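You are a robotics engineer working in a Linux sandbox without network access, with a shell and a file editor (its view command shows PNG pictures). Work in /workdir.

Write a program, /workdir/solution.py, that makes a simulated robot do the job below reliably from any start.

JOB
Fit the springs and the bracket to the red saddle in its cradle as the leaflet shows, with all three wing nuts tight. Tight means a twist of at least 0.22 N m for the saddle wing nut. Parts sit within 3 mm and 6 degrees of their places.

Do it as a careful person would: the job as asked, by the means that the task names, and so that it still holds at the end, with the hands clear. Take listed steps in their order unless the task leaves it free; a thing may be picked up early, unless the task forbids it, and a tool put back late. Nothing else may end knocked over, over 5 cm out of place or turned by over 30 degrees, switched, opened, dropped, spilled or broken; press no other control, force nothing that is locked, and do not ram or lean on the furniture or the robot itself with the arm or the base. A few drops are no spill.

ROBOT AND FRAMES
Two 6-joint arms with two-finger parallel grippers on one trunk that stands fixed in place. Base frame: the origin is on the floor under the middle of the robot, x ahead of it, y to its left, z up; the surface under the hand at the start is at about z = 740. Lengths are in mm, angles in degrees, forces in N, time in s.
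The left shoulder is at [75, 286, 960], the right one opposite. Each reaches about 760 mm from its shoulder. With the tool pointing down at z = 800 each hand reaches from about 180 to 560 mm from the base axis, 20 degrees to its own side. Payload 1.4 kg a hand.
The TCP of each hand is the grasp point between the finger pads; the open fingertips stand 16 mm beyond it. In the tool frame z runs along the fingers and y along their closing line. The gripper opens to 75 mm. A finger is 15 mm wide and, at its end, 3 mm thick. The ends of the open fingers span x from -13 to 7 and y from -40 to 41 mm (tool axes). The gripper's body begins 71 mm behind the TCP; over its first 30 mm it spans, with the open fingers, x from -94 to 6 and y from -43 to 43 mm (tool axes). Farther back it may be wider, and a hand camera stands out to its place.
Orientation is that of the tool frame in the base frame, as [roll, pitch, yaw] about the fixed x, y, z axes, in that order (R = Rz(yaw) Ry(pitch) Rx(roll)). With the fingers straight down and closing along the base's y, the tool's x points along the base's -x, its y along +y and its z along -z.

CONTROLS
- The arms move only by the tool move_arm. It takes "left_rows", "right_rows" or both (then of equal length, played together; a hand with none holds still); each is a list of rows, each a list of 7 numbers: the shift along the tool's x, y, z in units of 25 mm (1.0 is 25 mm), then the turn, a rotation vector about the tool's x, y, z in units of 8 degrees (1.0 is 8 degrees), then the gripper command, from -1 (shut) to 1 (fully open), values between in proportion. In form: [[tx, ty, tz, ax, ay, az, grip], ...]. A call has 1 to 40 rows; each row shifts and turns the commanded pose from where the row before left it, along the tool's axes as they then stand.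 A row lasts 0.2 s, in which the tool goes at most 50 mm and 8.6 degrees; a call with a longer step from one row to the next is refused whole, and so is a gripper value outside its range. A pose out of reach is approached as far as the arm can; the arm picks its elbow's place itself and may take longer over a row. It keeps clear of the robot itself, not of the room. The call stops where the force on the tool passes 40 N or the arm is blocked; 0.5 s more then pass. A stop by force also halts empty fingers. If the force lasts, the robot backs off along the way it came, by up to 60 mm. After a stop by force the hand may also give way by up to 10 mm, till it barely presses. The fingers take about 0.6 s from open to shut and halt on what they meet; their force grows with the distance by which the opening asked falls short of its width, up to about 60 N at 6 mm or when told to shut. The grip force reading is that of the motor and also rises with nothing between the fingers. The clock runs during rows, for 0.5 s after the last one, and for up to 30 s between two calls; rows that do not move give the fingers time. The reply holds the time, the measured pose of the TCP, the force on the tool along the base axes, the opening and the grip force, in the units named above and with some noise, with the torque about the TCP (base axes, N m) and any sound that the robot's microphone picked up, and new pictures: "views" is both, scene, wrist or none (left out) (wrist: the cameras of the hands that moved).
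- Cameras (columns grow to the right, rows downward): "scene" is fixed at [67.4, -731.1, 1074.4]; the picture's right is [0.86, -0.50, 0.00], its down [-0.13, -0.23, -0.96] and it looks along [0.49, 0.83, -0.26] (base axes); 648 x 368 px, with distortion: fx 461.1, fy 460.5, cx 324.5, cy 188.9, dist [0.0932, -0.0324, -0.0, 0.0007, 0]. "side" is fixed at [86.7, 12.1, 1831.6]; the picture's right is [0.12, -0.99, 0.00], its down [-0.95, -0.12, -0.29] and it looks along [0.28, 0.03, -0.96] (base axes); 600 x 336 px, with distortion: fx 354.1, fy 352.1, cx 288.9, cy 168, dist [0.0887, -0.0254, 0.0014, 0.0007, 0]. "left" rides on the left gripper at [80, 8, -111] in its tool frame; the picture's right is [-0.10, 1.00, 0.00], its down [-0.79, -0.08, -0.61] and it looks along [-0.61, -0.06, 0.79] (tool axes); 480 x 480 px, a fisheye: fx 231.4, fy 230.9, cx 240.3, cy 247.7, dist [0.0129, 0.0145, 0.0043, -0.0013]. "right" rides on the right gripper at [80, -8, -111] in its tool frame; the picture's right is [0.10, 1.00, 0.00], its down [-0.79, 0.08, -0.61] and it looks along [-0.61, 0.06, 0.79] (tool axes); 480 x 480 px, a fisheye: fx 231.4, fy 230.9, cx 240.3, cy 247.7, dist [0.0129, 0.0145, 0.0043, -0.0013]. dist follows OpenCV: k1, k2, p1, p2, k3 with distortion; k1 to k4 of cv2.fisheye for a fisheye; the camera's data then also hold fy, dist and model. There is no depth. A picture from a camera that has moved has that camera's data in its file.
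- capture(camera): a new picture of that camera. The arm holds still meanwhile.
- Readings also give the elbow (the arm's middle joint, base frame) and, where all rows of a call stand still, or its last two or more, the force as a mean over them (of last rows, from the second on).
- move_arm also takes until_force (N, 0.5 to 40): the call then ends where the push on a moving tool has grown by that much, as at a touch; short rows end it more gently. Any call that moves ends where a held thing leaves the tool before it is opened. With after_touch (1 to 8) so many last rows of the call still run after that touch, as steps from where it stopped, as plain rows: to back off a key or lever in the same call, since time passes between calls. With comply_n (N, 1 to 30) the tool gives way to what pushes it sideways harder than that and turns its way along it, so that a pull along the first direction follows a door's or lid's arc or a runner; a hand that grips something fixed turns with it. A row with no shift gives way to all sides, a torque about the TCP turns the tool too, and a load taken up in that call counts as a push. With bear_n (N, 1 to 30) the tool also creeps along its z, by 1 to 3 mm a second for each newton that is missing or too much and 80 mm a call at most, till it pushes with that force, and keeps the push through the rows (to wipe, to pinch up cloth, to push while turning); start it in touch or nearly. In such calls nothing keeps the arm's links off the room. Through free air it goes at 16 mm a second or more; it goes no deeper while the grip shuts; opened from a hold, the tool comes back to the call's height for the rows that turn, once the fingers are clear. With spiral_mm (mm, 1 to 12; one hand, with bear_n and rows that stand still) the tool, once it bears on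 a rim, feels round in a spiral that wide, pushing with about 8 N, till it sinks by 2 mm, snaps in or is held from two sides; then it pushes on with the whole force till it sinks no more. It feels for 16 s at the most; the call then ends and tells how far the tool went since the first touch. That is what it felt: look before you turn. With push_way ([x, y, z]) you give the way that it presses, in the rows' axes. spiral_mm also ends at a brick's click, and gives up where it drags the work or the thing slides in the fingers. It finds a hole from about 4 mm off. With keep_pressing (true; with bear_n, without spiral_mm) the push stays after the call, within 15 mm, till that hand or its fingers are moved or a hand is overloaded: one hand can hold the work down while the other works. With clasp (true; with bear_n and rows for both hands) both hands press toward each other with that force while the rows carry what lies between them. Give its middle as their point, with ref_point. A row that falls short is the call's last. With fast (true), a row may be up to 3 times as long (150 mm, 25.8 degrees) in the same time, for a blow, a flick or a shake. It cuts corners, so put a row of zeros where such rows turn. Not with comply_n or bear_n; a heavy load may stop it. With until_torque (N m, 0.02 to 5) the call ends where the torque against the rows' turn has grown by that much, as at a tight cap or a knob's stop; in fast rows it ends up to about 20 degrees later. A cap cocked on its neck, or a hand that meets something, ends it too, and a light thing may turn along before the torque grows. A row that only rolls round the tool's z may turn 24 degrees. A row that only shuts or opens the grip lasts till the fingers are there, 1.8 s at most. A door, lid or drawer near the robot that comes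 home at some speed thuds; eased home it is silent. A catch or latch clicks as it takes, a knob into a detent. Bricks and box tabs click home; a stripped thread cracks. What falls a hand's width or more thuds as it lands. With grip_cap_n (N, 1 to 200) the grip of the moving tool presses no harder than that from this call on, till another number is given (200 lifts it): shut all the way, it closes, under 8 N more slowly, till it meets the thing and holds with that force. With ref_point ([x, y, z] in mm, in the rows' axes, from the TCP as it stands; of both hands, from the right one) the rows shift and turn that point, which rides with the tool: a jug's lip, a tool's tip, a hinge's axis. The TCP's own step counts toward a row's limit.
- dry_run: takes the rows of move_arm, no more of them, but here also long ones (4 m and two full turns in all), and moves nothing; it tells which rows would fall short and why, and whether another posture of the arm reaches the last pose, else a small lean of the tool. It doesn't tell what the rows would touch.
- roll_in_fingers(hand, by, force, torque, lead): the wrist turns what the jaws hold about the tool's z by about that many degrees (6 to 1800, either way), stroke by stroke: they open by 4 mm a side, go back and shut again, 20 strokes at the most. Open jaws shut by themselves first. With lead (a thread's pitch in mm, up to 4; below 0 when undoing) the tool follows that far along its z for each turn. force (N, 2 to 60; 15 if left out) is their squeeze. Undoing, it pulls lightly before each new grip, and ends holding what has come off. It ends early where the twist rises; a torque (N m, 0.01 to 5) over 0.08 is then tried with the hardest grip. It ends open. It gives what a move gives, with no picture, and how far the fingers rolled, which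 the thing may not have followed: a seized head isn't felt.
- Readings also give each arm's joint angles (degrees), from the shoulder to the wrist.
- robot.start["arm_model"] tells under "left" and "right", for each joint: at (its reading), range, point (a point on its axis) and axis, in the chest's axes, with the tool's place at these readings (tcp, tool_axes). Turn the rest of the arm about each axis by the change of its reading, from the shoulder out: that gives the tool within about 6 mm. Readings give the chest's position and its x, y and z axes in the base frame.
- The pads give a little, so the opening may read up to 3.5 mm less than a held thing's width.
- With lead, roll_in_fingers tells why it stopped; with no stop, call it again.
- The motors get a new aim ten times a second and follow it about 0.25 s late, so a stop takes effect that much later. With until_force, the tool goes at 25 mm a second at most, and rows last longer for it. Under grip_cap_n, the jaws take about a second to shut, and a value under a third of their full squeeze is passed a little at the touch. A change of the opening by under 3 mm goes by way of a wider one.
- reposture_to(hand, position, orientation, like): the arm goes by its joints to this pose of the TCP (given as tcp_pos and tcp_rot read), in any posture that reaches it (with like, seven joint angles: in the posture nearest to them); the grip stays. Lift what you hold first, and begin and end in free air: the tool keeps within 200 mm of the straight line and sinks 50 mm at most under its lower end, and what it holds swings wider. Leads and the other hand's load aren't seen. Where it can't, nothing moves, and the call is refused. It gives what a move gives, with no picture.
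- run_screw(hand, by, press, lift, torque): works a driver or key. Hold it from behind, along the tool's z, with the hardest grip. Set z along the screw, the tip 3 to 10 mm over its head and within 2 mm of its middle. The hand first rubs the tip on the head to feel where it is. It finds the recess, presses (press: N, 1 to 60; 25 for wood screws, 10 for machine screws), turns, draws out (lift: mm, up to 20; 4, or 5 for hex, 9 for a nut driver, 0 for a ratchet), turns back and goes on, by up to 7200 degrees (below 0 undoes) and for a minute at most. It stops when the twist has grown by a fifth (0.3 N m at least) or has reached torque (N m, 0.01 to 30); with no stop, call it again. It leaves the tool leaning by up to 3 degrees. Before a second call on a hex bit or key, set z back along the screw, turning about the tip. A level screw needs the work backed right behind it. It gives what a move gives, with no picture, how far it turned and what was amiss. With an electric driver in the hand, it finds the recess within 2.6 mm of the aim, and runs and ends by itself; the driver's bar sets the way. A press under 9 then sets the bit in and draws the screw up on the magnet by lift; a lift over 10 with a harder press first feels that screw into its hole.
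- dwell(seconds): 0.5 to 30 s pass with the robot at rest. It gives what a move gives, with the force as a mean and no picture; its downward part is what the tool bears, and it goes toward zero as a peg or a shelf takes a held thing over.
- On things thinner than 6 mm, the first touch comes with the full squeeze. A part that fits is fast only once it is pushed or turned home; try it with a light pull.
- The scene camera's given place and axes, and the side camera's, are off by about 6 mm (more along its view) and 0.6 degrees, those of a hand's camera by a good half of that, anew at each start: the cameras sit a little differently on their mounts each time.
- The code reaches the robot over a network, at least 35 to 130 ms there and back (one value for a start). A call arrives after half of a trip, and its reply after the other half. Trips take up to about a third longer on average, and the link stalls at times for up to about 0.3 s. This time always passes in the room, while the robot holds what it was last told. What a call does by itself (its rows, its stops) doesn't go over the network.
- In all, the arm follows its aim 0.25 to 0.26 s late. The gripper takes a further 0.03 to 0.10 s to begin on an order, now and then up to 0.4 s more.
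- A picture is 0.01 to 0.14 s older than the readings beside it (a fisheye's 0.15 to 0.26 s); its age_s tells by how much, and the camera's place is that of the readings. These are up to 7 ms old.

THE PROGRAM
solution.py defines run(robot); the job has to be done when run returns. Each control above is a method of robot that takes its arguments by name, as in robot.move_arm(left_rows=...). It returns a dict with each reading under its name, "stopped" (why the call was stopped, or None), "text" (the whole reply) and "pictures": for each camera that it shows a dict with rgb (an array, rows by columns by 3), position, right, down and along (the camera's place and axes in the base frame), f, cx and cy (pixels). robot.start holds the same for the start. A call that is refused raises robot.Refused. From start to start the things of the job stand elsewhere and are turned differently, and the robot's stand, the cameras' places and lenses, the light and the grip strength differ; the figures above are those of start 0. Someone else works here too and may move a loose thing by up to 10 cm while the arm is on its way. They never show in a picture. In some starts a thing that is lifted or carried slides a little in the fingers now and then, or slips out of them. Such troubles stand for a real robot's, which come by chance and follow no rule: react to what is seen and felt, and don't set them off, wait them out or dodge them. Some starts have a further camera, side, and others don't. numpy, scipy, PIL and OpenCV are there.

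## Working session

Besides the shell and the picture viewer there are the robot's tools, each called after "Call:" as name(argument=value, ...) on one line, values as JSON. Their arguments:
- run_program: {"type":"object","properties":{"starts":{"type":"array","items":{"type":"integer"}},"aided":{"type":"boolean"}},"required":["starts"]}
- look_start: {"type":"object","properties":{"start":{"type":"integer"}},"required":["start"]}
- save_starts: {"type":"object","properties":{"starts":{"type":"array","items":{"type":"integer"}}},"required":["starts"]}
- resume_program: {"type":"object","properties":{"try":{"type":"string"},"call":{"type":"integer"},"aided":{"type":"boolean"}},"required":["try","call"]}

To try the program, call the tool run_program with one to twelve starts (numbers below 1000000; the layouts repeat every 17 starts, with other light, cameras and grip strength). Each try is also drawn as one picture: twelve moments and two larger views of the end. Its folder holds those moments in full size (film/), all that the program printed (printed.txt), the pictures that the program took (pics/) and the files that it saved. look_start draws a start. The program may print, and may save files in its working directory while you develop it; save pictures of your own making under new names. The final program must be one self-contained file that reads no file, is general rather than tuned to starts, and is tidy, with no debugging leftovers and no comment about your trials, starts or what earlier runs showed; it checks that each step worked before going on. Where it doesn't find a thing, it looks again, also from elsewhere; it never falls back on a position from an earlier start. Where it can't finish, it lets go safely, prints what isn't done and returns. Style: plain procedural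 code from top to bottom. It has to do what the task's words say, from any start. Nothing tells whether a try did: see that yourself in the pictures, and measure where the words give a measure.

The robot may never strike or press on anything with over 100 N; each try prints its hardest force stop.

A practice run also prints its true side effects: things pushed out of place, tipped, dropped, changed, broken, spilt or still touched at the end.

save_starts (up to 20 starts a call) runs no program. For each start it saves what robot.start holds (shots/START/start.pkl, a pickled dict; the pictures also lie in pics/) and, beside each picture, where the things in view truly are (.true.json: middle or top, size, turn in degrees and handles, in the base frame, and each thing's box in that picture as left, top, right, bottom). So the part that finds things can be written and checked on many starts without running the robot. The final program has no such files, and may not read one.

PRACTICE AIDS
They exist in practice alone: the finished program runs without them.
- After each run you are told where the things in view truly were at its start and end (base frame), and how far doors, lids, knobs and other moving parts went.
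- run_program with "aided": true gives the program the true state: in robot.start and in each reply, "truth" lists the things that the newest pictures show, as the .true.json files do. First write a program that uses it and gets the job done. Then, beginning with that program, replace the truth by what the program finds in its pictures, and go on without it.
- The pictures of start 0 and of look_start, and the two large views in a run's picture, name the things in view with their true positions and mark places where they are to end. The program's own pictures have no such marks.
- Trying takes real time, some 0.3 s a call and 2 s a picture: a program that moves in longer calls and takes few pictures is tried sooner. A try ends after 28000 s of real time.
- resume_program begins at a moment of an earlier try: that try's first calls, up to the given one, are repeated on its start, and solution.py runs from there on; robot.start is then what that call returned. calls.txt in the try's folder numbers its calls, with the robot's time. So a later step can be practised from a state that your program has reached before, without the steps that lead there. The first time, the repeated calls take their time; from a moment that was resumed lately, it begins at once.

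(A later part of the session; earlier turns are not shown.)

```bash
cd /workdir && cat src/10_geometry* src/20_camera* src/30_bench*
```

```text
from contextlib import suppress
from functools import cache, partial
from itertools import product

import cv2
import numpy as np
from scipy.spatial.transform import Rotation

HANDS = ("left", "right")
UP = np.array([0.0, 0.0, 1.0])


# ---------------------------------------------------------------- geometry
# A pose is a pair (position, rotation matrix). Lengths are in mm, angles in degrees.

def unit(v):
    return v / (np.linalg.norm(v, axis=-1, keepdims=True) + 1e-12)


def rot(vector):
    return cv2.Rodrigues(np.radians(np.array(vector, float)))[0]


def rotvec(matrix):
    return Rotation.from_matrix(matrix).as_rotvec(degrees=True)


def angle(a, b):
    return np.degrees(np.arccos(np.clip(unit(a) @ unit(b), -1, 1)))


def swing(a, b):
    """The shortest rotation that takes direction a to direction b."""
    return rot(unit(np.cross(a, b) + [1e-9, 0, 0]) * angle(a, b))


def compose(a, b):
    return a[0] + a[1] @ b[0], a[1] @ b[1]


def invert(pose):
    return -pose[1].T @ pose[0], pose[1].T


def apply(pose, points):
    return np.asarray(points) @ pose[1].T + pose[0]


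def local(pose, points):
    return (np.asarray(points) - pose[0]) @ pose[1]


def shifted(pose, by):
    return pose[0] + by, pose[1]


def turned(pose, vector, about):
    turn = rot(vector)
    return about + turn @ (pose[0] - about), turn @ pose[1]


def yaw_of(pose):
    return np.degrees(np.arctan2(pose[1][1, 0], pose[1][0, 0]))


@cache
def pointing(yaw, tilt, roll=0):
    """Tool axes: fingers down, leaning by tilt toward the heading yaw, then rolled."""
    return rot([0, 0, yaw]) @ rot([0, 180 - tilt, 0]) @ rot([0, 0, roll])


# ---------------------------------------------------------------- kinematics
# Joints: base turn, shoulder, elbow, wrist pitch, wrist side, roll.

BASE = {"left": np.array([60.0, 300.0, 960.0]), "right": np.array([60.0, -300.0, 960.0])}
SHOULDER, UPPER_ARM, FOREARM, ELBOW_BEND, WRIST = 20.0, 264.0, 252.24, 13.761, 74.0
TOOL = np.array([44.0, 0.0, 166.3])
JOINT_LOW = np.array([-140.0, -85.0, 19.0, -87.0, -86.0, -117.0])
JOINT_HIGH = np.array([140.0, 116.0, 172.0, 87.0, 86.0, 117.0])
LINK_WEIGHT = np.array([12.8, 8.8, 4.5, 3.4, 6.9])


def chain(hand, q):
    """The tool's pose, and a point on and the direction of each joint's axis."""
    plane = rot([0, 0, q[0]])
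    pitch = np.radians([q[1], q[1] + q[2] - ELBOW_BEND, q[1] + q[2] + q[3]])
    links = np.outer(np.sin(pitch), plane[:, 0]) + np.outer(np.cos(pitch), UP)
    points = np.cumsum([BASE[hand], SHOULDER * plane[:, 0], UPPER_ARM * links[0],
                        FOREARM * links[1], WRIST * links[2], np.zeros(3)], axis=0)
    wrist = plane @ rot([0, q[1] + q[2] + q[3], 0])
    tool = wrist @ rot([q[4], 0, 0]) @ rot([0, 0, q[5]])
    axes = np.array([UP, plane[:, 1], plane[:, 1], plane[:, 1], wrist[:, 0], tool[:, 2]])
    return (points[5] + tool @ TOOL, tool), points, axes


def forward(hand, q):
    return chain(hand, q)[0]


def inverse(hand, pose):
    """Joint angles for one pose or a stack of them; out of reach, the elbow leaves its range."""
    position, tool = pose
    w = position - tool @ TOOL - BASE[hand]
    turn = np.arctan2(w[..., 1], w[..., 0])
    cos, sin = np.cos(turn)[..., None], np.sin(turn)[..., None]
    out = cos * tool[..., 0, :] + sin * tool[..., 1, :]
    side = cos * tool[..., 1, :] - sin * tool[..., 0, :]
    pitch = np.arctan2(out[..., 2], tool[..., 2, 2]) % (2 * np.pi)
    u = np.hypot(w[..., 0], w[..., 1]) - SHOULDER - WRIST * np.sin(pitch)
    v = w[..., 2] - WRIST * np.cos(pitch)
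    stretch = (u * u + v * v - UPPER_ARM ** 2 - FOREARM ** 2) / (2 * UPPER_ARM * FOREARM)
    bend = np.arccos(np.clip(stretch, -1, 1))
    shoulder = np.arctan2(u, v) - np.arctan2(FOREARM * np.sin(bend), UPPER_ARM + FOREARM * np.cos(bend))
    elbow = bend + np.radians(ELBOW_BEND)
    return np.degrees(np.stack([turn, shoulder, elbow - np.maximum(stretch - 1, 0), pitch - shoulder - elbow,
                                -np.arcsin(np.clip(side[..., 2], -1, 1)),
                                np.arctan2(side[..., 0], side[..., 1])], axis=-1))


def gravity_torque(hand, q):
    """The torque (N m) that the arm's weight puts on each joint."""
    (_, tool), points, axes = chain(hand, q)
    centres = np.vstack([(points[1:5] + points[2:6]) / 2, points[5] + tool @ [5, 0, 70]])
    borne = np.triu(np.ones((6, 5)), -1) * LINK_WEIGHT
    lever = borne @ centres - borne.sum(1)[:, None] * points
    return (lever[:, 0] * axes[:, 1] - lever[:, 1] * axes[:, 0]) / 1000


# ---------------------------------------------------------------- true hand and camera poses
# The readings come from the motors. Each arm's errors are one vector: six joint offsets, six
# flexes (degrees per N m), six backlashes, the camera's shift and turn on its mount, and the
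# shift of the whole arm.

MOUNT = {"left": (np.array([80.3, 8.0, -111.0]), rot([-28.44, -31.36, 91.78])),
         "right": (np.array([80.3, -8.0, -111.0]), rot([-30.56, -27.70, 81.11]))}
USUAL_ERROR = np.r_[np.zeros(6), 0, 0.055, 0.045, 0.4, 1.3, 0, 0.14, 0.02, 0, 0, 0.08, 0.06, np.zeros(9)]
ERROR_SPREAD = np.r_[0.5, 0.5, 0.5, 4, 4, 4, 1e-3, 0.015, 0.015, 0.06, 0.25, 1e-3,
                     0.03, 0.01, 1e-3, 1e-3, 0.02, 0.02, 4, 2, 4, 0.3, 0.3, 0.3, 50, 50, 50]
MIDDLE_POSTURE = np.array([0.0, 25, 85, 70, 0, 0])
TIP = 16.0
FULL_OPENING = 75.0
# Cuts through a finger, as (z, x of its front, x of its back, thickness).
FINGER_SECTIONS = [(TIP, 5.6, -6.5, 3.0), (-4, 6.0, -23, 6.4), (-42, 7.0, -55, 19.0), (-60, 8.0, -70, 21.5)]

arms = {hand: {"error": USUAL_ERROR.copy(), "slack": 0, "trim": 0, "moves": 0, "opening": FULL_OPENING, "held": None} for hand in HANDS}


def true_tool(hand, q, slack, error):
    """slack tells, from -1 to 1, where in its backlash each motor stands."""
    bent = q + error[:6] + error[6:12] * gravity_torque(hand, q) - error[12:18] * slack
    return shifted(forward(hand, bent), error[24:])


def true_mount(hand, error):
    return MOUNT[hand][0] + error[18:21], rot(error[21:24]) @ MOUNT[hand][1]


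def project(picture, points, camera=None):
    x = local(camera or picture["camera"], points)
    r = np.hypot(x[..., 0], x[..., 1]) + 1e-9
    theta = np.arctan2(r, x[..., 2])
    scale = theta * np.polyval(picture["lens"], theta * theta) / r
    return picture["middle"] + picture["focus"] * scale[..., None] * x[..., :2]


def lens_rays(picture, pixels):
    """Directions, in the camera's own axes, in which these pixels look."""
    xy = (pixels - picture["middle"]) / picture["focus"]
    bent = np.linalg.norm(xy, axis=-1, keepdims=True) + 1e-9
    theta = bent
    for _ in range(6):
        theta = bent / np.polyval(picture["lens"], theta * theta)
    return np.concatenate([np.sin(theta) * xy / bent, np.cos(theta)], axis=-1)


def on_level(picture, pixels, z):
    eye, axes = picture["camera"]
    rays = lens_rays(picture, np.asarray(pixels, float)) @ axes.T
    return eye + rays * (z - eye[2]) / np.minimum(rays[..., 2:], -1e-3)


def sample(image, pixels, method=cv2.INTER_LINEAR):
    pixels = np.asarray(pixels, np.float32)
    if pixels.ndim == 2:
        return np.concatenate([cv2.remap(image, pixels[None, first:first + 30000], None, method)[0]
                               for first in range(0, len(pixels), 30000)])
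    return cv2.remap(image, pixels, None, method)


def colours(picture, pixels, method=cv2.INTER_LINEAR):
    return sample(picture["smooth"], pixels, method) / np.float32(255 * 128)


def open_view(picture):
    """Mask of the pixels that show the room and not the gripper or the lens's rim."""
    mask = np.zeros(picture["rgb"].shape[:2], np.uint8)
    cv2.circle(mask, tuple(int(v) for v in picture["middle"]), int(1.1 * picture["focus"][0]), 1, -1)
    mount = true_mount(picture["hand"], arms[picture["hand"]]["error"])
    pieces = [[(x, y, -58) for x in (8, -90) for y in np.linspace(-60, 60, 9)]
              + [(8, -60, -100), (8, 60, -100), (-10, -45, -190), (-10, 45, -190)]]
    for side in (-1, 1):
        for pair in zip(FINGER_SECTIONS, FINGER_SECTIONS[1:]):
            pieces.append([(x, side * (picture["width"] / 2 + y), z)
                           for z, front, back, thick in pair for x in (front, back) for y in (0, thick)])
    for corners in pieces:
        hull = cv2.convexHull(np.int32(16 * project(picture, np.array(corners), mount)))
        cv2.fillConvexPoly(mask, hull, 0, shift=4)
    return cv2.erode(mask, np.ones((3, 3)), borderValue=0)


def locate_picture(picture):
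    hand = picture["hand"]
    error = arms[hand]["error"]
    picture["tool"] = true_tool(hand, picture["q"], picture["slack"], error)
    picture["camera"] = compose(picture["tool"], true_mount(hand, error))
    picture["open"] = open_view(picture)


def make_picture(hand, shot, q, slack, width):
    picture = {"hand": hand, "q": q, "slack": slack, "width": width, "rgb": shot["rgb"],
               "smooth": cv2.GaussianBlur(np.uint16(shot["rgb"]) * 128, (0, 0), 0.6),
               "middle": np.array([shot["cx"], shot["cy"]]), "focus": np.array([shot["f"], shot["fy"]]),
               "lens": np.r_[np.asarray(shot["dist"])[::-1], 1.0]}
    locate_picture(picture)
    return picture


# ---------------------------------------------------------------- fitting outlines to pictures
# An outline is a list of (points, tangents, outward directions, channel). The channel tells that
# the thing is "dark" or "red" against its surroundings; with "colour" any change counts as an edge.

def polyline(corners, spacing):
    """Evenly spread points along a line through the corners, and their tangents."""
    corners = np.array(corners, float)
    points, tangents = [], []
    for a, b in zip(corners, corners[1:]):
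        n = max(1, int(round(np.linalg.norm(b - a) / spacing)))
        points.append(a + (np.arange(n)[:, None] + 0.5) / n * (b - a))
        tangents.append(np.tile(unit(b - a), (n, 1)))
    return np.vstack(points), np.vstack(tangents)


def find_edges(picture, points, tangents, outward, channel, reach):
    """For each point: how far off its edge lies (px), how strong it is, and that distance's gradient."""
    steps = np.vstack([np.zeros(3), 0.05 * np.eye(3)])
    pixels = project(picture, points[:, None] + steps)
    slope = (pixels[:, 1:] - pixels[:, :1]) / 0.05
    along = np.einsum("ni,nij->nj", tangents, slope)
    normal = unit(along[:, ::-1] * [1, -1])
    normal *= np.where(np.einsum("ni,nij,nj->n", outward, slope, normal) < 0, -1, 1)[:, None]
    offsets = np.arange(-reach - 1, reach + 1.01, 0.5)
    line = pixels[:, :1] + offsets[:, None] * normal[:, None]
    profile = colours(picture, line, cv2.INTER_CUBIC)
    if channel != "colour":
        profile = profile @ [1.5, -2.5, 0.8] if channel == "red" else -np.log(profile[..., :2].mean(2) + 0.3)
    drop = profile[:, :-2] - profile[:, 2:]
    if channel == "colour":
        drop = np.linalg.norm(drop, axis=2) / (profile.mean((1, 2))[:, None] + 0.3)
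    visible = sample(picture["open"], line, cv2.INTER_NEAREST)
    before, peak, after = drop[:, :-2], drop[:, 1:-1], drop[:, 2:]
    merit = np.where((peak >= before) & (peak > after), np.maximum(peak, 0), 0) * visible[:, :-4] * visible[:, 4:]
    best = (np.arange(len(points)), (np.sqrt(merit) * np.exp(-0.5 * (offsets[2:-2] / reach) ** 2)).argmax(1))
    fine = 0.25 * (before[best] - after[best]) / np.minimum(before[best] - 2 * peak[best] + after[best], -1e-6)
    strength = np.where(visible[:, len(offsets) // 2] > 0, merit[best], np.nan)
    return offsets[2:-2][best[1]] + np.clip(fine, -0.25, 0.25), strength, np.einsum("nij,nj->ni", slope, normal)


def fit_pose(outline, pose, pictures, spread, reaches, prior=None, axes=np.eye(3)):
    """Move a thing till its outline lies on the pictures' edges.

    outline(eye) gives the outline in the thing's frame. spread tells how far the thing may shift
    and turn from the prior pose, along the given axes. Returns the pose and the share of the
    visible outline that lies on an edge."""
    prior = prior or pose
    hold = np.kron(np.eye(2), axes.T) / np.array(spread, float)[:, None]
    support = 0.0
    for reach in reaches:
        rows, misses = [hold], [hold @ np.r_[prior[0] - pose[0], rotvec(prior[1] @ pose[1].T)]]
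        found = total = 0
        for picture in pictures:
            for points, tangents, outward, channel in outline(local(pose, picture["camera"][0])):
                if len(points) == 0:
                    continue
                arm = points @ pose[1].T
                miss, strength, slope = find_edges(picture, pose[0] + arm, tangents @ pose[1].T,
                                                   outward @ pose[1].T, channel, reach)
                trust = np.clip(np.nan_to_num(strength) / 0.12 - 0.15, 0, 1)
                scale = 0.2 * reach
                weight = trust / np.sqrt(1 + (miss / (1.5 * scale)) ** 2) / (2 * scale)
                rows.append(weight[:, None] * np.c_[slope, np.radians(np.cross(arm, slope))])
                misses.append(weight * miss)
                found += (np.sqrt(trust) * np.exp(-miss ** 2)).sum()
                total += np.isfinite(strength).sum()
        step = np.linalg.lstsq(np.vstack(rows), np.concatenate(misses), rcond=None)[0]
        pose = pose[0] + step[:3], rot(step[3:]) @ pose[1]
        support = found / max(total, 20)
    return pose, support


# ---------------------------------------------------------------- self-calibration

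def finger_outline(width):
    outline = []
    for side in (-1, 1):
        corners = np.array([(-35, 0.95, -18), (-15.8, 0.65, 4.5), (-6.3, 0.15, TIP), (5.5, 0.15, TIP),
                            (5.5, 2.83, TIP), (5.65, 6.25, -4)])
        corners[:, 1] = side * (corners[:, 1] + width / 2)
        points, tangents = polyline(corners, 2.0)
        outward = side * np.cross(tangents, [-0.6, 0, 0.8])
        outline.append((points, tangents, outward, "dark"))
    return outline


def fingertips_seen(pictures):
    """Where the middle between the open fingertips lies in the frame of their hand's camera."""
    bare = dict(pictures[0], camera=MOUNT[pictures[0]["hand"]], open=np.ones_like(pictures[0]["open"]),
                smooth=np.sort([picture["smooth"] for picture in pictures], axis=0)[int(0.7 * len(pictures))])
    outline = finger_outline(FULL_OPENING)
    pose, _ = fit_pose(lambda eye: outline, (np.zeros(3), np.eye(3)), [bare],
                       [5, 3, 5, 0.3, 0.3, 0.3], [24, 18, 14, 10, 6, 4, 2, 1.5])
    return local(bare["camera"], apply(pose, [0, 0, TIP]))


def level_grid(low, high, z, step=1.0):
    x, y = np.meshgrid(np.arange(low[0], high[0], step), np.arange(low[1], high[1], step), indexing="ij")
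    return np.stack([x, y, np.full_like(x, z)], axis=-1)


def bench_features(picture):
    """SIFT features of the picture laid flat on the bench: their rays, looks and rough places."""
    eye = picture["camera"][0]
    grid = level_grid(eye[:2] - [150, 350], eye[:2] + [400, 350], BOARD_TOP)
    pixels = project(picture, grid)
    flat = np.uint8(sample(picture["rgb"], pixels, cv2.INTER_CUBIC) @ np.float32([0, 0.4, 0.6]))
    mask = sample(cv2.erode(picture["open"], np.ones((19, 19))), pixels, cv2.INTER_NEAREST)
    sift = cv2.SIFT_create(1500, contrastThreshold=0.015)
    spots = {spot.pt: cv2.KeyPoint(*spot.pt, spot.size, 0, 0, spot.octave)
             for spot in sift.detect(flat, mask) if spot.size < 14}
    spots, looks = sift.compute(flat, list(spots.values()))
    if len(spots) < 10:
        return None
    places = grid[0, 0] + np.array([(spot.pt[1], spot.pt[0], 0) for spot in spots])
    return unit(local(picture["camera"], places)), np.sqrt(looks / looks.sum(1, keepdims=True)), np.float32(places)


def match_features(pictures):
    """Pairs of picture numbers, and the two rays that see the same spot in them."""
    features = [(i, f) for i, f in enumerate(map(bench_features, pictures)) if f]
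    pairs, rays = [], []
    for n, (i, a) in enumerate(features):
        for j, b in features[:n]:
            apart = np.maximum(np.abs(a[2][:, :1] - b[2][:, 0]), np.abs(a[2][:, 1:2] - b[2][:, 1])) > 80
            unlike = 1 - a[1] @ b[1].T + apart
            best = unlike.argmin(1)
            first, second = np.partition(unlike, 1, axis=1)[:, :2].T
            good = (unlike.min(0)[best] == first) & (first < 0.09) & (first < 0.56 * second)
            pairs += [(i, j)] * int(good.sum())
            rays.append(np.stack([a[0][good], b[0][best[good]]], axis=1))
    return np.array(pairs), np.vstack(rays)


def calibrate(pictures, matches, scales, surface=None):
    """Find both arms' errors, so that the fingertips are where they are seen and rays to the same
    spot meet; with surface, which gives the bench's height at any place, they meet on the bench.
    Returns the pictures that agree with the others."""
    tips = {hand: fingertips_seen([p for p in pictures if p["hand"] == hand]) for hand in HANDS}
    pairs, rays = matches

    def sight_lines(errors):
        cameras = [compose(true_tool(p["hand"], p["q"], p["slack"], errors[p["hand"]]),
                           true_mount(p["hand"], errors[p["hand"]])) for p in pictures]
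        return (np.array([camera[0] for camera in cameras])[pairs],
                (np.array([camera[1] for camera in cameras])[pairs] @ rays[..., None])[..., 0])

    def landings(eyes, seen, z):
        return eyes + seen * (z - eyes[..., 2:]) / seen[..., 2:]

    def misfits(x):
        errors = dict(zip(HANDS, x.reshape(2, -1)))
        eyes, seen = sight_lines(errors)
        baseline = unit(eyes[:, :1] - eyes[:, 1:])
        normals = np.cross(baseline, seen)
        gaps = (normals[:, 0] * seen[:, 1]).sum(1) / np.sqrt((normals ** 2).sum((1, 2))) * pictures[0]["focus"][0]
        parallax = (np.diff(landings(eyes, seen, levels), axis=1) * baseline).sum((1, 2)) * seen[:, :, 2].prod(1)
        fingers = [local(true_mount(hand, errors[hand]), [0, 0, TIP]) - tips[hand] for hand in HANDS]
        drift = [true_tool(hand, MIDDLE_POSTURE, 0, errors[hand])[0] - forward(hand, MIDDLE_POSTURE)[0]
                 for hand in HANDS]
        return np.r_[gaps, parallax[flat], np.ravel(fingers) / 0.1, np.ravel(drift) / 5,
                     ((x.reshape(2, -1) - USUAL_ERROR) / ERROR_SPREAD).ravel()]

    x = np.concatenate([arms[hand]["error"] for hand in HANDS])
    levels, flat = 0.0, np.zeros(len(pairs), bool)
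    if surface:
        eyes, seen = sight_lines(dict(zip(HANDS, x.reshape(2, -1))))
        levels = surface(landings(eyes, seen, BOARD_TOP).mean(1))[:, None, None]
        apart = np.linalg.norm(np.diff(landings(eyes, seen, levels), axis=1), axis=(1, 2))
        flat = (levels.ravel() < BOARD_TOP + 7) & (apart < 1 + 0.05 * np.linalg.norm(eyes[:, 0] - eyes[:, 1], axis=1))
    count = len(pairs) + flat.sum()
    free = np.flatnonzero(np.tile(ERROR_SPREAD, 2) > 2e-3)
    for scale in scales:
        now = misfits(x)
        slopes = np.array([(misfits(x + 0.01 * np.eye(len(x))[k]) - now) / 0.01 for k in free]).T
        weight, step = np.ones(len(now)), np.zeros(len(free))
        for _ in range(5):
            gaps = (now + slopes @ step)[:count]
            weight[:count] = 1 / (1 + (gaps / scale) ** 2) / (1 + scale) ** 2
            step = np.linalg.solve((slopes.T * weight) @ slopes, -slopes.T @ (now * weight))
        x[free] += step
    for hand, error in zip(HANDS, x.reshape(2, -1)):
        arms[hand]["error"] = error
    for picture in pictures:
        locate_picture(picture)
    gaps = np.abs(gaps[:len(pairs)])
    return [p for i, p in enumerate(pictures) if np.median(np.r_[gaps[(pairs == i).any(1)], 0]) < 1.5]



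# ---------------------------------------------------------------- the saddle and the bench round it
# The saddle's frame lies on the floor under its middle, with the nose toward -y.

TABLE_TOP, BOARD_TOP, CRADLE_TOP, PAN_TOP, RIM_TOP, STUD_TOP = 740.0, 749.0, 752.0, 758.0, 769.0, 822.0
TABLE_FRONT, TABLE_BACK, WALL = -191.0, 318.0, 340.0
SADDLE_CIRCLES = [(60.7, 94.3), (-116.7, 39.8)]
STUDS = np.array([[58.0, 61.5], [-58.0, 61.5], [0.0, -123.5]])
PEGS = [(0, -162)] + [(side * x, y) for x, y in ((45, -130), (103, 59), (43, 152)) for side in (-1, 1)]
# Blocks as (x from, x to, y from, y to, top): the cradle, the parts board and its three ridges.
BLOCKS = [(-111, 111, -178, 178, CRADLE_TOP), (-147, 171, -405, -214, BOARD_TOP)] + [
    (-64, -34, y - 4, y + 4, 757.0) for y in (-373.5, -309.5, -245.5)]
# Room left to the neighbouring jobs, and the leaflets, which lean back from LEAFLET_FOOT.
NEIGHBOURS = [(-45, 5, -549, -499, 815), (-15, 130, -770, -620, 900), (-80, 100, -900, -790, 800),
              (-152, -38, 438, 750, 805), (0, 170, 458, 545, 950), (-35, 450, 600, 750, 1020)]
LEAFLETS, LEAFLET_FOOT = [(-211, 211), (-900, -481)], 128.0
# The front edge and the top of the plate that the arms stand on, in the robot's frame.
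PLINTH_FRONT, PLINTH_TOP = 143.0, 895.0
MAP_LOW, MAP_HIGH = np.array([-480.0, -900.0]), np.array([450.0, 750.0])

bench = {"stacks": [PAN_TOP] * 3}


def saddle_rim(count=90):
    """Points round the saddle's rim, and their outward directions."""
    (rear, big), (nose, small) = SADDLE_CIRCLES
    lean = np.arcsin((big - small) / (rear - nose))
    back, front = np.linspace(-lean, np.pi + lean, count // 2), np.linspace(np.pi + lean, 2 * np.pi - lean, count // 6)
    share = np.linspace(0, 1, count // 6 + 2)[1:-1]
    turn = np.r_[back, 0 * share + back[-1], front, 0 * share + front[-1]]
    blend = np.r_[0 * back, share, 0 * front + 1, 1 - share]
    outward = np.c_[np.cos(turn), np.sin(turn), 0 * turn]
    centres = np.c_[0 * blend, rear + blend * (nose - rear), 0 * blend + RIM_TOP]
    return centres + outward * (big + blend * (small - big))[:, None], outward


def saddle_outline(eye):
    points, outward = saddle_rim()
    far = (unit(points - eye) * outward).sum(1) > -0.05
    return [(points[far], np.cross(UP, outward[far]), outward[far], "red")]


def map_bench():
    """Height maps of the fixed things, 1 mm a cell, in the saddle's frame: as they are, and a little shrunk."""
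    x, y, heights = np.moveaxis(np.float32(level_grid(MAP_LOW, MAP_HIGH, TABLE_TOP)), 2, 0)
    heights = np.ascontiguousarray(heights)
    heights[(x < TABLE_FRONT) | (x > TABLE_BACK)] = 0
    heights[x > WALL] = 1100
    heights[x + bench["frame"][0][0] < PLINTH_FRONT] = PLINTH_TOP
    for x0, x1, y0, y1, top in BLOCKS + NEIGHBOURS:
        heights[(x >= x0) & (x <= x1) & (y >= y0) & (y <= y1)] = top
    for y0, y1 in LEAFLETS:
        sheet = (x >= LEAFLET_FOOT) & (y >= y0) & (y <= y1)
        heights[sheet] = np.minimum(TABLE_TOP + 4 + 1.72 * (x[sheet] - LEAFLET_FOOT), 1010)
    rim = np.int32(saddle_rim()[0][:, :2] - MAP_LOW + 0.5)[:, ::-1]
    cv2.fillConvexPoly(heights, rim, PAN_TOP)
    cv2.polylines(heights, [rim], True, RIM_TOP, 4)
    for x, y in np.int32(np.array(PEGS) - MAP_LOW):
        cv2.circle(heights, (y, x), 7, RIM_TOP + 1, -1)
    bench.update(heights=heights, ground=cv2.erode(np.maximum(heights, TABLE_TOP), np.ones((5, 5))))


def height_at(points, heights=None):
    cells = np.clip(local(bench["frame"], points)[..., :2], MAP_LOW, MAP_HIGH - 1) - MAP_LOW + 0.5
    return (bench["heights"] if heights is None else heights)[cells[..., 0].astype(int), cells[..., 1].astype(int)]


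def place_shape(polygon, votes, grid, least):
    """The pose on the floor at which the votes are highest within the polygon and lowest round it."""
    step, pose = grid[1, 0, 0] - grid[0, 0, 0], None
    for yaw in range(0, 360, 4):
        shape = np.zeros((81, 81), np.float32)
        cv2.fillPoly(shape, [np.int32((polygon @ rot(yaw * UP)[:2, :2].T)[:, ::-1] / step + 40.5)], 1)
        border = cv2.dilate(shape, np.ones((11, 11))) - shape
        score = cv2.filter2D(np.float32(votes), -1, (shape / shape.sum() - border / border.sum()) / 2)
        if score.max() > least:
            least, pose = score.max(), (grid.reshape(-1, 3)[score.argmax()] * [1, 1, 0], rot(yaw * UP))
    return pose


def find_saddle(pictures):
    """The saddle's rough pose: where its shape best covers the red in the pictures, or None."""
    grid = level_grid([0, -700], [900, 800], RIM_TOP - 8, 5.0)
    votes, seen = 0.0, 0.2
    for picture in pictures:
        pixels = project(picture, grid)
        red, green, blue = np.moveaxis(colours(picture, pixels) + 0.02, 2, 0)
        weight = sample(picture["open"], pixels, cv2.INTER_NEAREST) * unit(grid - picture["camera"][0])[..., 2] ** 2
        votes = votes + 10 * weight * np.where((red > 1.4 * green) & (red * blue > 1.35 * green ** 2), 1, -1)
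        seen = seen + 10 * weight
    return place_shape(saddle_rim()[0][:, :2], votes / seen, grid, 0.4)
```

```bash
cd /workdir && cat src/40_parts* src/45_finding*
```

```text
# ---------------------------------------------------------------- the parts' shapes
# A part's frame lies in the middle of its underside, as fitted. Its round body is a list of tubes:
# (inner radius, outer radius below, outer radius above, z from, z to).

TUBES = {"pad": [(4.4, 16, 16, 0, 7), (4.4, 9.5, 9.5, 7, 10.5), (4.4, 9.5, 7.3, 10.5, 13)],
         "spring": [(10.5, 14, 14, 0, 40)],
         "spacer": [(10.3, 13, 13, 0, 43)],
         "cup": [(4.4, 7.3, 9.5, 0, 2.5), (4.4, 9.5, 9.5, 2.5, 7), (4.4, 15.5, 15.5, 7, 10)],
         "bracket": [(9, 11.2, 11.2, 4, 74)],
         "washer": [(4.5, 11, 11, 0, 2)],
         "nut": [(3.9, 8.5, 7.15, 0, 11)],
         "stud": [(0, 4, 4, -20, -1), (0, 4, 3, -1, 0)]}
WING = np.array([(7.5, 3.3), (15, 6.5), (19.5, 10), (20.5, 21), (18.5, 23), (14, 23), (11.5, 20.5), (7, 11)])
WING_THICKNESS, PLATE_THICKNESS = 3.8, 4.0
POST = np.array([0.0, -8.5])
PLATE = np.array([(15, -130), (15, 55), (74, 55), (74, 85), (-74, 85), (-74, 55), (-15, 55), (-15, -130)], float)

TWO_WAY = ("spring", "spacer", "washer")
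COUNTS = {"pad": 3, "spring": 2, "spacer": 1, "cup": 2, "bracket": 1, "washer": 3, "nut": 3}
WEIGHTS = {"spring": 0.4, "spacer": 0.5, "cup": 0.3, "bracket": 3.5, "nut": 0.2}

# The known parts, each with its kind and pose; one that is fitted also names its stud.
parts = []


def within(polygon, u, v):
    inside = np.zeros(np.shape(u), bool)
    for (u0, v0), (u1, v1) in zip(polygon, np.roll(polygon, 1, axis=0)):
        if v0 != v1:
            inside ^= ((v0 > v) != (v1 > v)) & (u < u0 + (v - v0) * (u1 - u0) / (v1 - v0))
    return inside


def solid(kind, points):
    x, y, z = np.moveaxis(points, -1, 0)
    r = np.hypot(x, y)
    inside = np.zeros(r.shape, bool)
    for hole, below, above, z0, z1 in TUBES[kind]:
        inside |= (z >= z0) & (z <= z1) & (r >= hole) & (r <= below + (z - z0) / (z1 - z0) * (above - below))
    if kind == "nut":
        inside |= (np.abs(y) < WING_THICKNESS / 2) & within(WING, np.abs(x), z)
    if kind == "bracket":
        holes = np.any([np.hypot(x - u, y - v) < 5 for u, v in STUDS - POST], axis=0)
        inside |= (z >= 0) & (z <= PLATE_THICKNESS) & within(PLATE, x, y) & ~holes
    return inside


def circle(count):
    turn = np.arange(count) * 2 * np.pi / count
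    return np.c_[np.cos(turn), np.sin(turn), 0 * turn]


@cache
def skin(kind, spacing):
    """Points all over a part's surface."""
    points = []
    for hole, below, above, z0, z1 in TUBES[kind]:
        corners = [(hole, z0), (below, z0), (above, z1), (hole, z1)]
        for r, z in np.vstack([corners, polyline(corners + corners[:1], spacing)[0]]):
            points.append(r * circle(int(6.3 * r / spacing) + 4) + z * UP)
    if kind in ("nut", "bracket"):
        polygon = WING if kind == "nut" else PLATE
        flat = level_grid(polygon.min(0), polygon.max(0), 0, spacing).reshape(-1, 3)[:, :2]
        flat = np.vstack([flat[within(polygon, *flat.T)], polygon, polyline([*polygon, polygon[0]], spacing)[0]])
        if kind == "nut":
            points += [np.insert(flat * [side, 1], 1, y * WING_THICKNESS / 2, axis=1)
                       for side in (-1, 1) for y in np.linspace(-1, 1, int(WING_THICKNESS / spacing) + 2)]
            points.append(below * circle(24) + z1 * UP)
        else:
            points += [np.insert(flat, 2, z, axis=1) for z in (0, PLATE_THICKNESS)]
    return np.vstack(points)


def height_of(kind):
    return WING[:, 1].max() if kind == "nut" else TUBES[kind][-1][4]


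def hole_of(kind):
    """The hole that goes on its stud first."""
    return np.r_[STUDS[NOSE] - POST, 0] if kind == "bracket" else np.zeros(3)


def middle(part):
    return apply(part["pose"], UP * height_of(part["kind"]) / 2)


def part_outline(kind, eye):
    """The edges of a part that show from eye: a dark part's contour, and a metal part's rims too."""
    channel = "dark" if kind == "pad" else "colour"
    edges = []
    for hole, below, above, z0, z1 in TUBES[kind]:
        for r, z, face in ((below, z0, -1), (above, z1, 1)):
            ring = circle(int(2 * r) + 8)
            sight = unit(eye - r * ring - z * UP)
            end_shows = face * sight[:, 2] > 0
            side_shows = (sight * (ring + UP * (below - above) / (z1 - z0))).sum(1) > 0
            rim = end_shows & (kind not in ("pad", "bracket", "stud"))
            keep = rim | ((end_shows != side_shows) & (channel == "dark" or z1 - z0 > 3 or kind == "stud"))
            edges.append(np.c_[r * ring + z * UP, np.cross(UP, ring), ring + 0.3 * face * UP, rim][keep])
            ring = circle(int(2 * hole) + 8)
            if rim.all() and face * sight[0, 2] > 0.3:
                edges.append(np.c_[hole * ring + z * UP, np.cross(UP, ring), 0.3 * face * UP - ring, ring[:, 2] + 1])
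        for side in (-1, 1) if z1 - z0 > 3 and np.hypot(*eye[:2]) > 0.25 * abs(eye[2]) else ():
            out = rot(UP * side * np.degrees(np.arccos(min(1, below / np.hypot(*eye[:2]))))) @ unit(eye * [1, 1, 0])
            points, tangents = polyline([below * out + z0 * UP, above * out + z1 * UP], 2.5)
            edges.append(np.c_[points, tangents, 0 * points + out, 0 * points[:, 0]])
    if kind == "nut":
        for side in (-1, 1):
            points, tangents = polyline(np.insert(WING * [side, 1], 1, 0, axis=1), 2.5)
            out = side * np.cross([0, 1, 0], tangents)
            face = -np.sign(((eye - points) * out).sum(1) * eye[1])[:, None] * np.array([0, 1, 0])
            edges.append(np.c_[points + face * WING_THICKNESS / 2, tangents, out + face, 0 * points[:, 0]])
    if kind == "bracket":
        lines = [polyline(np.insert([*PLATE, PLATE[0]], 2, 0, axis=1), 5)]
        lines += [(5 * circle(12) + [*(hole - POST), 0], np.cross(circle(12), UP)) for hole in STUDS]
        for points, tangents in lines:
            out = np.cross(tangents, UP)
            face = -np.sign(((eye - points) * out).sum(1))[:, None] * UP
            edges.append(np.c_[points + (face + UP) * PLATE_THICKNESS / 2, tangents, out + face, 0 * points[:, 0]])
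    points, tangents, outward, rim = np.split(np.vstack(edges), [3, 6, 9], axis=1)
    steps = np.r_[0.3, 0.7, np.arange(1.2, 110 if kind == "bracket" else 45, 1.2)]
    sight = unit(eye - points)[:, None] * steps[:, None]
    beside = (points + 0.5 * unit(outward))[:, None]
    keep = ~solid(kind, beside + sight).any(1) & ((rim[:, 0] > 0) | ~solid(kind, beside - sight).any(1))
    keep &= ~solid(kind, points + 0.2 * outward * [-1, -1, 1]) | (rim[:, 0] == 0)
    return [(points[keep], tangents[keep], outward[keep], channel)]


def map_obstacles(without=(0, 0), wary=False):
    """Bring the height maps up to date: with every thing as it is, and with every thing widened.
    What stands at the place without is left out; wary allows for parts that are not known."""
    heights = bench["heights"].copy()
    spared = local(bench["frame"], [*without[:2], 0])[:2]
    for stud in STUDS[np.linalg.norm(STUDS - spared, axis=1) > 8]:
        cv2.circle(heights, np.int32(stud - MAP_LOW + 0.5)[::-1].tolist(), 4, STUD_TOP, -1)
    for part in parts:
        if np.linalg.norm(local(bench["frame"], part["pose"][0])[:2] - spared) > 8:
            points = local(bench["frame"], apply(part["pose"], skin(part["kind"], 0.8)))
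            cells = np.int32(np.clip(points[:, :2], MAP_LOW, MAP_HIGH - 1) - MAP_LOW + 0.5)
            np.maximum.at(heights, tuple(cells.T), np.float32(points[:, 2]))
    bench["blocks"] = cv2.dilate(heights, np.ones((19, 19)))
    if wary:
        y = np.arange(MAP_LOW[1], MAP_HIGH[1])
        heights = np.maximum(heights, np.float32(TABLE_TOP + np.where((y < -430) | (y > 170), 75, 53)))
    bench["near"] = cv2.dilate(heights, np.ones((5, 5)))
    bench["wide"] = cv2.dilate(heights, cv2.getStructuringElement(cv2.MORPH_ELLIPSE, (23, 23)))


# ---------------------------------------------------------------- finding parts in pictures

# Each kind's map of evidence, and how much a wood-like look counts against it: steel mirrors the wood.
LOOKS = {"pad": (0, 0.4), "cup": (1, 0.3), "spring": (3, 0.8), "spacer": (2, 0.15), "washer": (2, 1.0),
         "nut": (2, 0.12), "bracket": (3, 1.0), "any": (3, 1.0)}
LEAST_AREA = {"pad": 150, "cup": 120, "spring": 250, "spacer": 200, "washer": 50, "nut": 40}
PATCH_STEP = 1.5


def evidence(picture):
    """Maps that are positive where the picture shows something black, brass, steel or any of these,
    negative where it shows the wood or the saddle, and zero where the background is unknown."""
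    if "evidence" not in picture:
        size = picture["open"].shape
        pixels = np.stack(np.meshgrid(np.arange(1.5, size[1], 4), np.arange(1.5, size[0], 4)), axis=-1)
        ground = height_at(on_level(picture, pixels, TABLE_TOP + 5))
        tall = cv2.dilate(bench["heights"], np.ones((19, 19)))
        for z in np.arange(TABLE_TOP, picture["camera"][0][2], 25):
            ground[height_at(on_level(picture, pixels, z), tall) > max(z, RIM_TOP + 2)] = 0
        ground = cv2.resize(ground, size[::-1], interpolation=cv2.INTER_NEAREST)
        known = cv2.erode(picture["open"] * (ground > 0), np.ones((5, 5))) > 0
        light = cv2.dilate(ground, np.ones((15, 15))) > TABLE_TOP
        shades = np.log(picture["smooth"] / np.float32(255 * 128) + 0.04)
        warmth, green = shades @ np.float32([1, 0, -1]), shades @ np.float32([-0.7, 1, -0.3])
        maps = np.zeros((*size, 4), np.float32)
        for region in (known & light, known & ~light):
            wood = region & (ground < PAN_TOP) & (green > -0.15)
            if wood.sum() > 500:
                greener = green[region] - np.median(green[wood])
                odd = np.maximum(1 - warmth[region] / np.median(warmth[wood]), 0) / 0.25 + greener / 0.04 - 1.3
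                black = (np.median(shades[wood, 1]) - shades[region, 1] - 0.45) / 0.15
                brass = (greener - 0.075) / 0.025
                looks = np.c_[np.maximum(black, -0.3), brass, np.minimum(-brass, np.maximum(-black, 0.4)), odd]
                maps[region] = np.minimum(looks, odd[:, None])
        picture["evidence"] = np.int16(100 * np.clip(maps, -1, 1))
    return picture["evidence"]


def likeness(picture, kind, points):
    value = sample(evidence(picture), project(picture, points))[..., LOOKS[kind][0]] / np.float32(100)
    return np.maximum(value, LOOKS[kind][1] * value)


def silhouette(picture, part):
    mask = np.zeros_like(picture["open"])
    pixels = np.int32(np.clip(project(picture, apply(part["pose"], skin(part["kind"], 0.8))) + 0.5, 0, len(mask) - 1))
    mask[pixels[:, 1], pixels[:, 0]] = 1
    return cv2.morphologyEx(mask, cv2.MORPH_CLOSE, np.ones((3, 3)))


def explain(pictures, part):
    """Take a known part out of the pictures' evidence."""
    for picture in pictures:
        maps, covered = evidence(picture), cv2.dilate(silhouette(picture, part), np.ones((5, 5))) > 0
        maps[covered & (maps[..., 3] > 0)] = 0


def best_views(pictures, place, count=6):
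    """The nearest pictures that show the place, from as many sides as can be."""
    ring = place + 20 * circle(12)
    sights = np.array([place - picture["camera"][0] for picture in pictures])
    shown = np.array([(likeness(picture, "any", ring) != 0).mean() for picture in pictures])
    merit, chosen = (shown > 0.3) * shown / np.linalg.norm(sights, axis=1), []
    while len(chosen) < count and merit.max() > 0:
        chosen.append(merit.argmax())
        merit *= np.minimum(1, 0.6 + angle(sights, sights[chosen[-1]]) / 50)
        merit[chosen[-1]] = 0
    return [pictures[i] for i in chosen]


@cache
def attitudes(kind):
    """The orientations in which a loose part may lie, the upright ones first."""
    found = []
    for tilt in np.arange(0, 91 if kind in TWO_WAY else 181, 22.5):
        for heading in np.linspace(0, 360, int(15.5 * np.sin(np.radians(tilt))) + 1, endpoint=False):
            found += [rot(heading * UP) @ rot([0, tilt, 0]) @ rot(spin * UP)
                      for spin in range(0, 180, 180 if kind != "nut" else 30 if tilt else 15)]
    return np.array(found)


@cache
def filling(kind):
    """Points all through a part, a little short of its surface."""
    points = np.moveaxis(np.mgrid[-21:21.1:1.2, -21:21.1:1.2, 1:height_of(kind):1.3], 0, 3).reshape(-1, 3)
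    return points[solid(kind, points[:, None] + 0.35 * np.vstack([np.eye(3), -np.eye(3)])).all(1)]


def resting_heights(bodies, spots):
    """How high the middle of each body lies when it is lowered onto the bench at each spot."""
    ground = height_at(spots.mean(0) + level_grid([-64, -64], [65, 65], 0), bench["ground"])
    if np.ptp(ground) == 0:
        return np.tile(ground.max() - bodies[..., 2].min(1), (len(spots), 1))
    cells = np.int32(np.round(bodies[..., :2])) @ [129, 1]
    return np.array([(ground.ravel()[cells + start] - bodies[..., 2]).max(1)
                     for start in np.int32(np.round(spots - spots.mean(0))[:, :2] + 64) @ [129, 1]])


def match_shape(kind, place, views, turns, reach):
    """For each spot within reach of the place and each orientation: where the part's middle would
    rest, and the area of its silhouette that looks like it."""
    centre = UP * height_of(kind) / 2
    flat = level_grid(place[:2] - reach, place[:2] + reach + 1, 0, 2.0).reshape(-1, 3)
    heights = resting_heights((skin(kind, 5) - centre) @ np.swapaxes(turns, 1, 2), flat)
    spots = np.float32(flat[:, None] + (heights[..., None] if reach else place[2]) * UP)
    bodies = np.float32(filling(kind) - centre) @ np.float32(np.swapaxes(turns, 1, 2))
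    half, origin = int(np.linalg.norm(bodies[0], axis=1).max() * 1.15 / PATCH_STEP) + 1, spots.mean((0, 1), float)
    gain = 0.0
    for view in views:
        sight = origin - view["camera"][0]
        axes = swing(UP, sight)

        def cells(offsets, limit):
            u, v, depth = np.moveaxis(offsets @ np.float32(axes / [PATCH_STEP, PATCH_STEP, np.linalg.norm(sight)]), 2, 0)
            row, column = (np.int32(np.clip(w / (1 + depth), -limit, limit) + (limit + 0.5)) for w in (u, v))
            return row * (2 * limit + 1) + column

        side = PATCH_STEP * (half + reach)
        patch = likeness(view, kind, origin + level_grid([-side] * 2, [side + 1] * 2, 0, PATCH_STEP) @ axes.T)
        shapes = np.zeros((len(turns), (2 * half + 1) ** 2), np.float32)
        np.put_along_axis(shapes, cells(bodies, half), 1, axis=1)
        windows = np.lib.stride_tricks.sliding_window_view(patch, (2 * half + 1,) * 2).reshape(-1, shapes.shape[1])
        gain = gain + np.take_along_axis(windows @ shapes.T, cells(spots - np.float32(origin), reach), axis=0)
    return spots, gain * PATCH_STEP ** 2 / len(views)


def tilt_of(part):
    tilt = angle(part["pose"][1][:, 2], UP)
    return min(tilt, 180 - tilt) if part["kind"] in TWO_WAY else tilt


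def toppled(kind, pose, floor):
    """The pose in which the part comes to rest on a level floor."""
    if angle(pose[1][:, 2], UP) < 30:
        return np.r_[pose[0][:2], floor], swing(pose[1][:, 2], UP) @ pose[1]
    centre, turn = UP * height_of(kind) / 2, pose[1]
    body = skin(kind, 3) - centre
    for step in np.repeat([4, 2, 1], [12, 3, 3]):
        turn = max([turn] + [rot(step * way) @ turn for way in circle(12)], key=lambda t: (body @ t[2]).min())
    return np.r_[apply(pose, centre)[:2], floor - (body @ turn[2]).min()] - turn @ centre, turn


def refine(kind, pose, views, floor=None):
    """The part fitted to the edges in the pictures: at rest on a level floor, or else leaning on a step."""
    spread = [3, 3, 1.5, 10, 10, 10]
    if floor:
        pose, spread = toppled(kind, pose, floor), [3, 3, 1e-3, 1e-3, 1e-3, 10]
    pose, support = fit_pose(partial(part_outline, kind), pose, views, spread, [5, 4, 3, 2, 1.5])
    if kind in TWO_WAY and pose[1][2, 2] < 0:
        pose = compose(pose, (height_of(kind) * UP, rot([180, 0, 0])))
    return {"kind": kind, "pose": pose, "support": support, "floor": floor}


def likely_area(part, views):
    return match_shape(part["kind"], middle(part), views, part["pose"][1][None], 0)[1].item()


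def prior(part):
    """How likely a part is to lie like this: it has to rest on the bench, and most stand upright."""
    body = apply(part["pose"], skin(part["kind"], 3))
    gaps = body[:, 2] - height_at(body)
    feet = np.float32(body[gaps < 2.5, :2])
    if len(feet) < 3 or cv2.pointPolygonTest(cv2.convexHull(feet), middle(part)[:2], True) < -2:
        return 0.7
    return np.interp(tilt_of(part), [0.1, 1, 125, 150], [1.2, 1, 1, 0.8])


def roughness(part, views):
    """How much the brightness varies along a tube: a spring's coils show, the spacer is smooth."""
    lines = apply(part["pose"], (9 * circle(16))[:, None] + np.arange(4, 37, 1.5)[:, None] * UP)
    shades = [np.log(colours(view, project(view, lines))[..., 2] + 0.1) for view in views]
    return np.median(np.abs(np.diff(shades, 2, axis=2)))


def identify(place, kinds, pictures):
    """The part, of one of these kinds, that the pictures show near the place, or None."""
    views, guesses, found = best_views(pictures, place), [], []
    for kind in kinds if len(views) > 1 else ():
        turns = attitudes(kind)
        spots, gain = match_shape(kind, place, views, turns, 14)
        stances = np.digitize(angle(turns[:, :, 2], UP), [1, 60, 120, 179])
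        for stance in set(stances):
            spot, turn = np.unravel_index((gain * (stances == stance)).argmax(), gain.shape)
            pose = spots[spot, turn] - turns[turn][:, 2] * height_of(kind) / 2, turns[turn]
            guesses.append((gain[spot, turn] * (1 + 0.2 * (stance == 0)), kind, pose))
    guesses.sort(key=lambda guess: -guess[0])
    for gain, kind, pose in guesses[:7]:
        if gain > max(50, 0.7 * guesses[0][0]):
            body = apply(pose, skin(kind, 3))
            ground = height_at(body, bench["ground"])
            floors = [ground[(body[:, 2] - ground).argmin()]]
            if np.ptp(height_at(body[body[:, 2] < ground + 12, None] + 2 * circle(4))) > 1:
                floors.append(None)
            found += [refine(kind, pose, views, floor) for floor in floors]
    for part in found:
        if part["kind"] in ("spring", "spacer"):
            kind = "spring" if roughness(part, views) > 0.016 else "spacer"
            part.update(refine(kind, part["pose"], views, part["floor"]))
        part["area"] = likely_area(part, views)
        part["merit"] = part["area"] * (0.3 + part["support"]) * prior(part)
    best = max(found, key=lambda part: part["merit"], default=None)
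    if best is None or best["support"] < 0.17 or best["area"] < LEAST_AREA[best["kind"]]:
        return None
    return dict(best, rough=roughness(best, views))


def find_bracket(pictures):
    """A list with the bracket, empty if the pictures don't show it."""
    grid = level_grid(bench["frame"][0][:2] - 280, bench["frame"][0][:2] + [300, 600], TABLE_TOP + PLATE_THICKNESS, 4.0)
    votes, seen = np.zeros(grid.shape[:2]), 0.05
    for picture in pictures:
        odd = likeness(picture, "bracket", grid)
        weight = (200 / np.linalg.norm(grid - picture["camera"][0], axis=2)) ** 4
        votes, seen = votes + weight * odd, seen + weight * (odd != 0)
    pose = place_shape(PLATE, votes / seen, grid, 0.55)
    if pose is None:
        return []
    part = refine("bracket", pose, best_views(pictures, pose[0] + TABLE_TOP * UP, 3), TABLE_TOP)
    return [dict(part, checked=True)] if part["support"] > 0.25 else []


def find_parts(pictures, kinds, near=None):
    """All the parts of these kinds that the pictures show, anywhere or near a place."""
    flat = apply(bench["frame"], level_grid([TABLE_FRONT, -620], [TABLE_BACK, 440], 0, 3.0))
    flat[..., 2] = height_at(flat)
    layers = np.array([flat + z * UP for z in (3, 12, 38)])
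    untried, found = np.tile((flat[..., 2] > 0) & (flat[..., 2] <= PAN_TOP), (3, 1, 1)), []
    if near is not None:
        untried &= np.linalg.norm((flat - near)[..., :2], axis=2) < 130
    while untried.any():
        places, votes, seen = layers[untried], 0.0, 0.3
        for picture in pictures:
            odd = likeness(picture, "any", places)
            weight = 200 / np.linalg.norm(places - picture["camera"][0], axis=1)
            votes, seen = votes + weight ** 2 * odd, seen + weight ** 2 * (odd != 0)
        filled = np.zeros(untried.shape, np.float32)
        filled[untried] = np.maximum(votes / seen, 0) * (seen > 1)
        untried &= filled > 0
        mass = cv2.GaussianBlur(np.moveaxis(filled, 0, 2), (0, 0), 2.5)
        if mass.max() < 0.12:
            break
        row, column, layer = np.unravel_index(mass.argmax(), mass.shape)
        place = layers[layer, row, column]
        part = identify(place, kinds, pictures)
        untried &= np.linalg.norm(layers - place, axis=3) > 12
        if part:
            found.append(part)
            explain(pictures, part)
    return found
```

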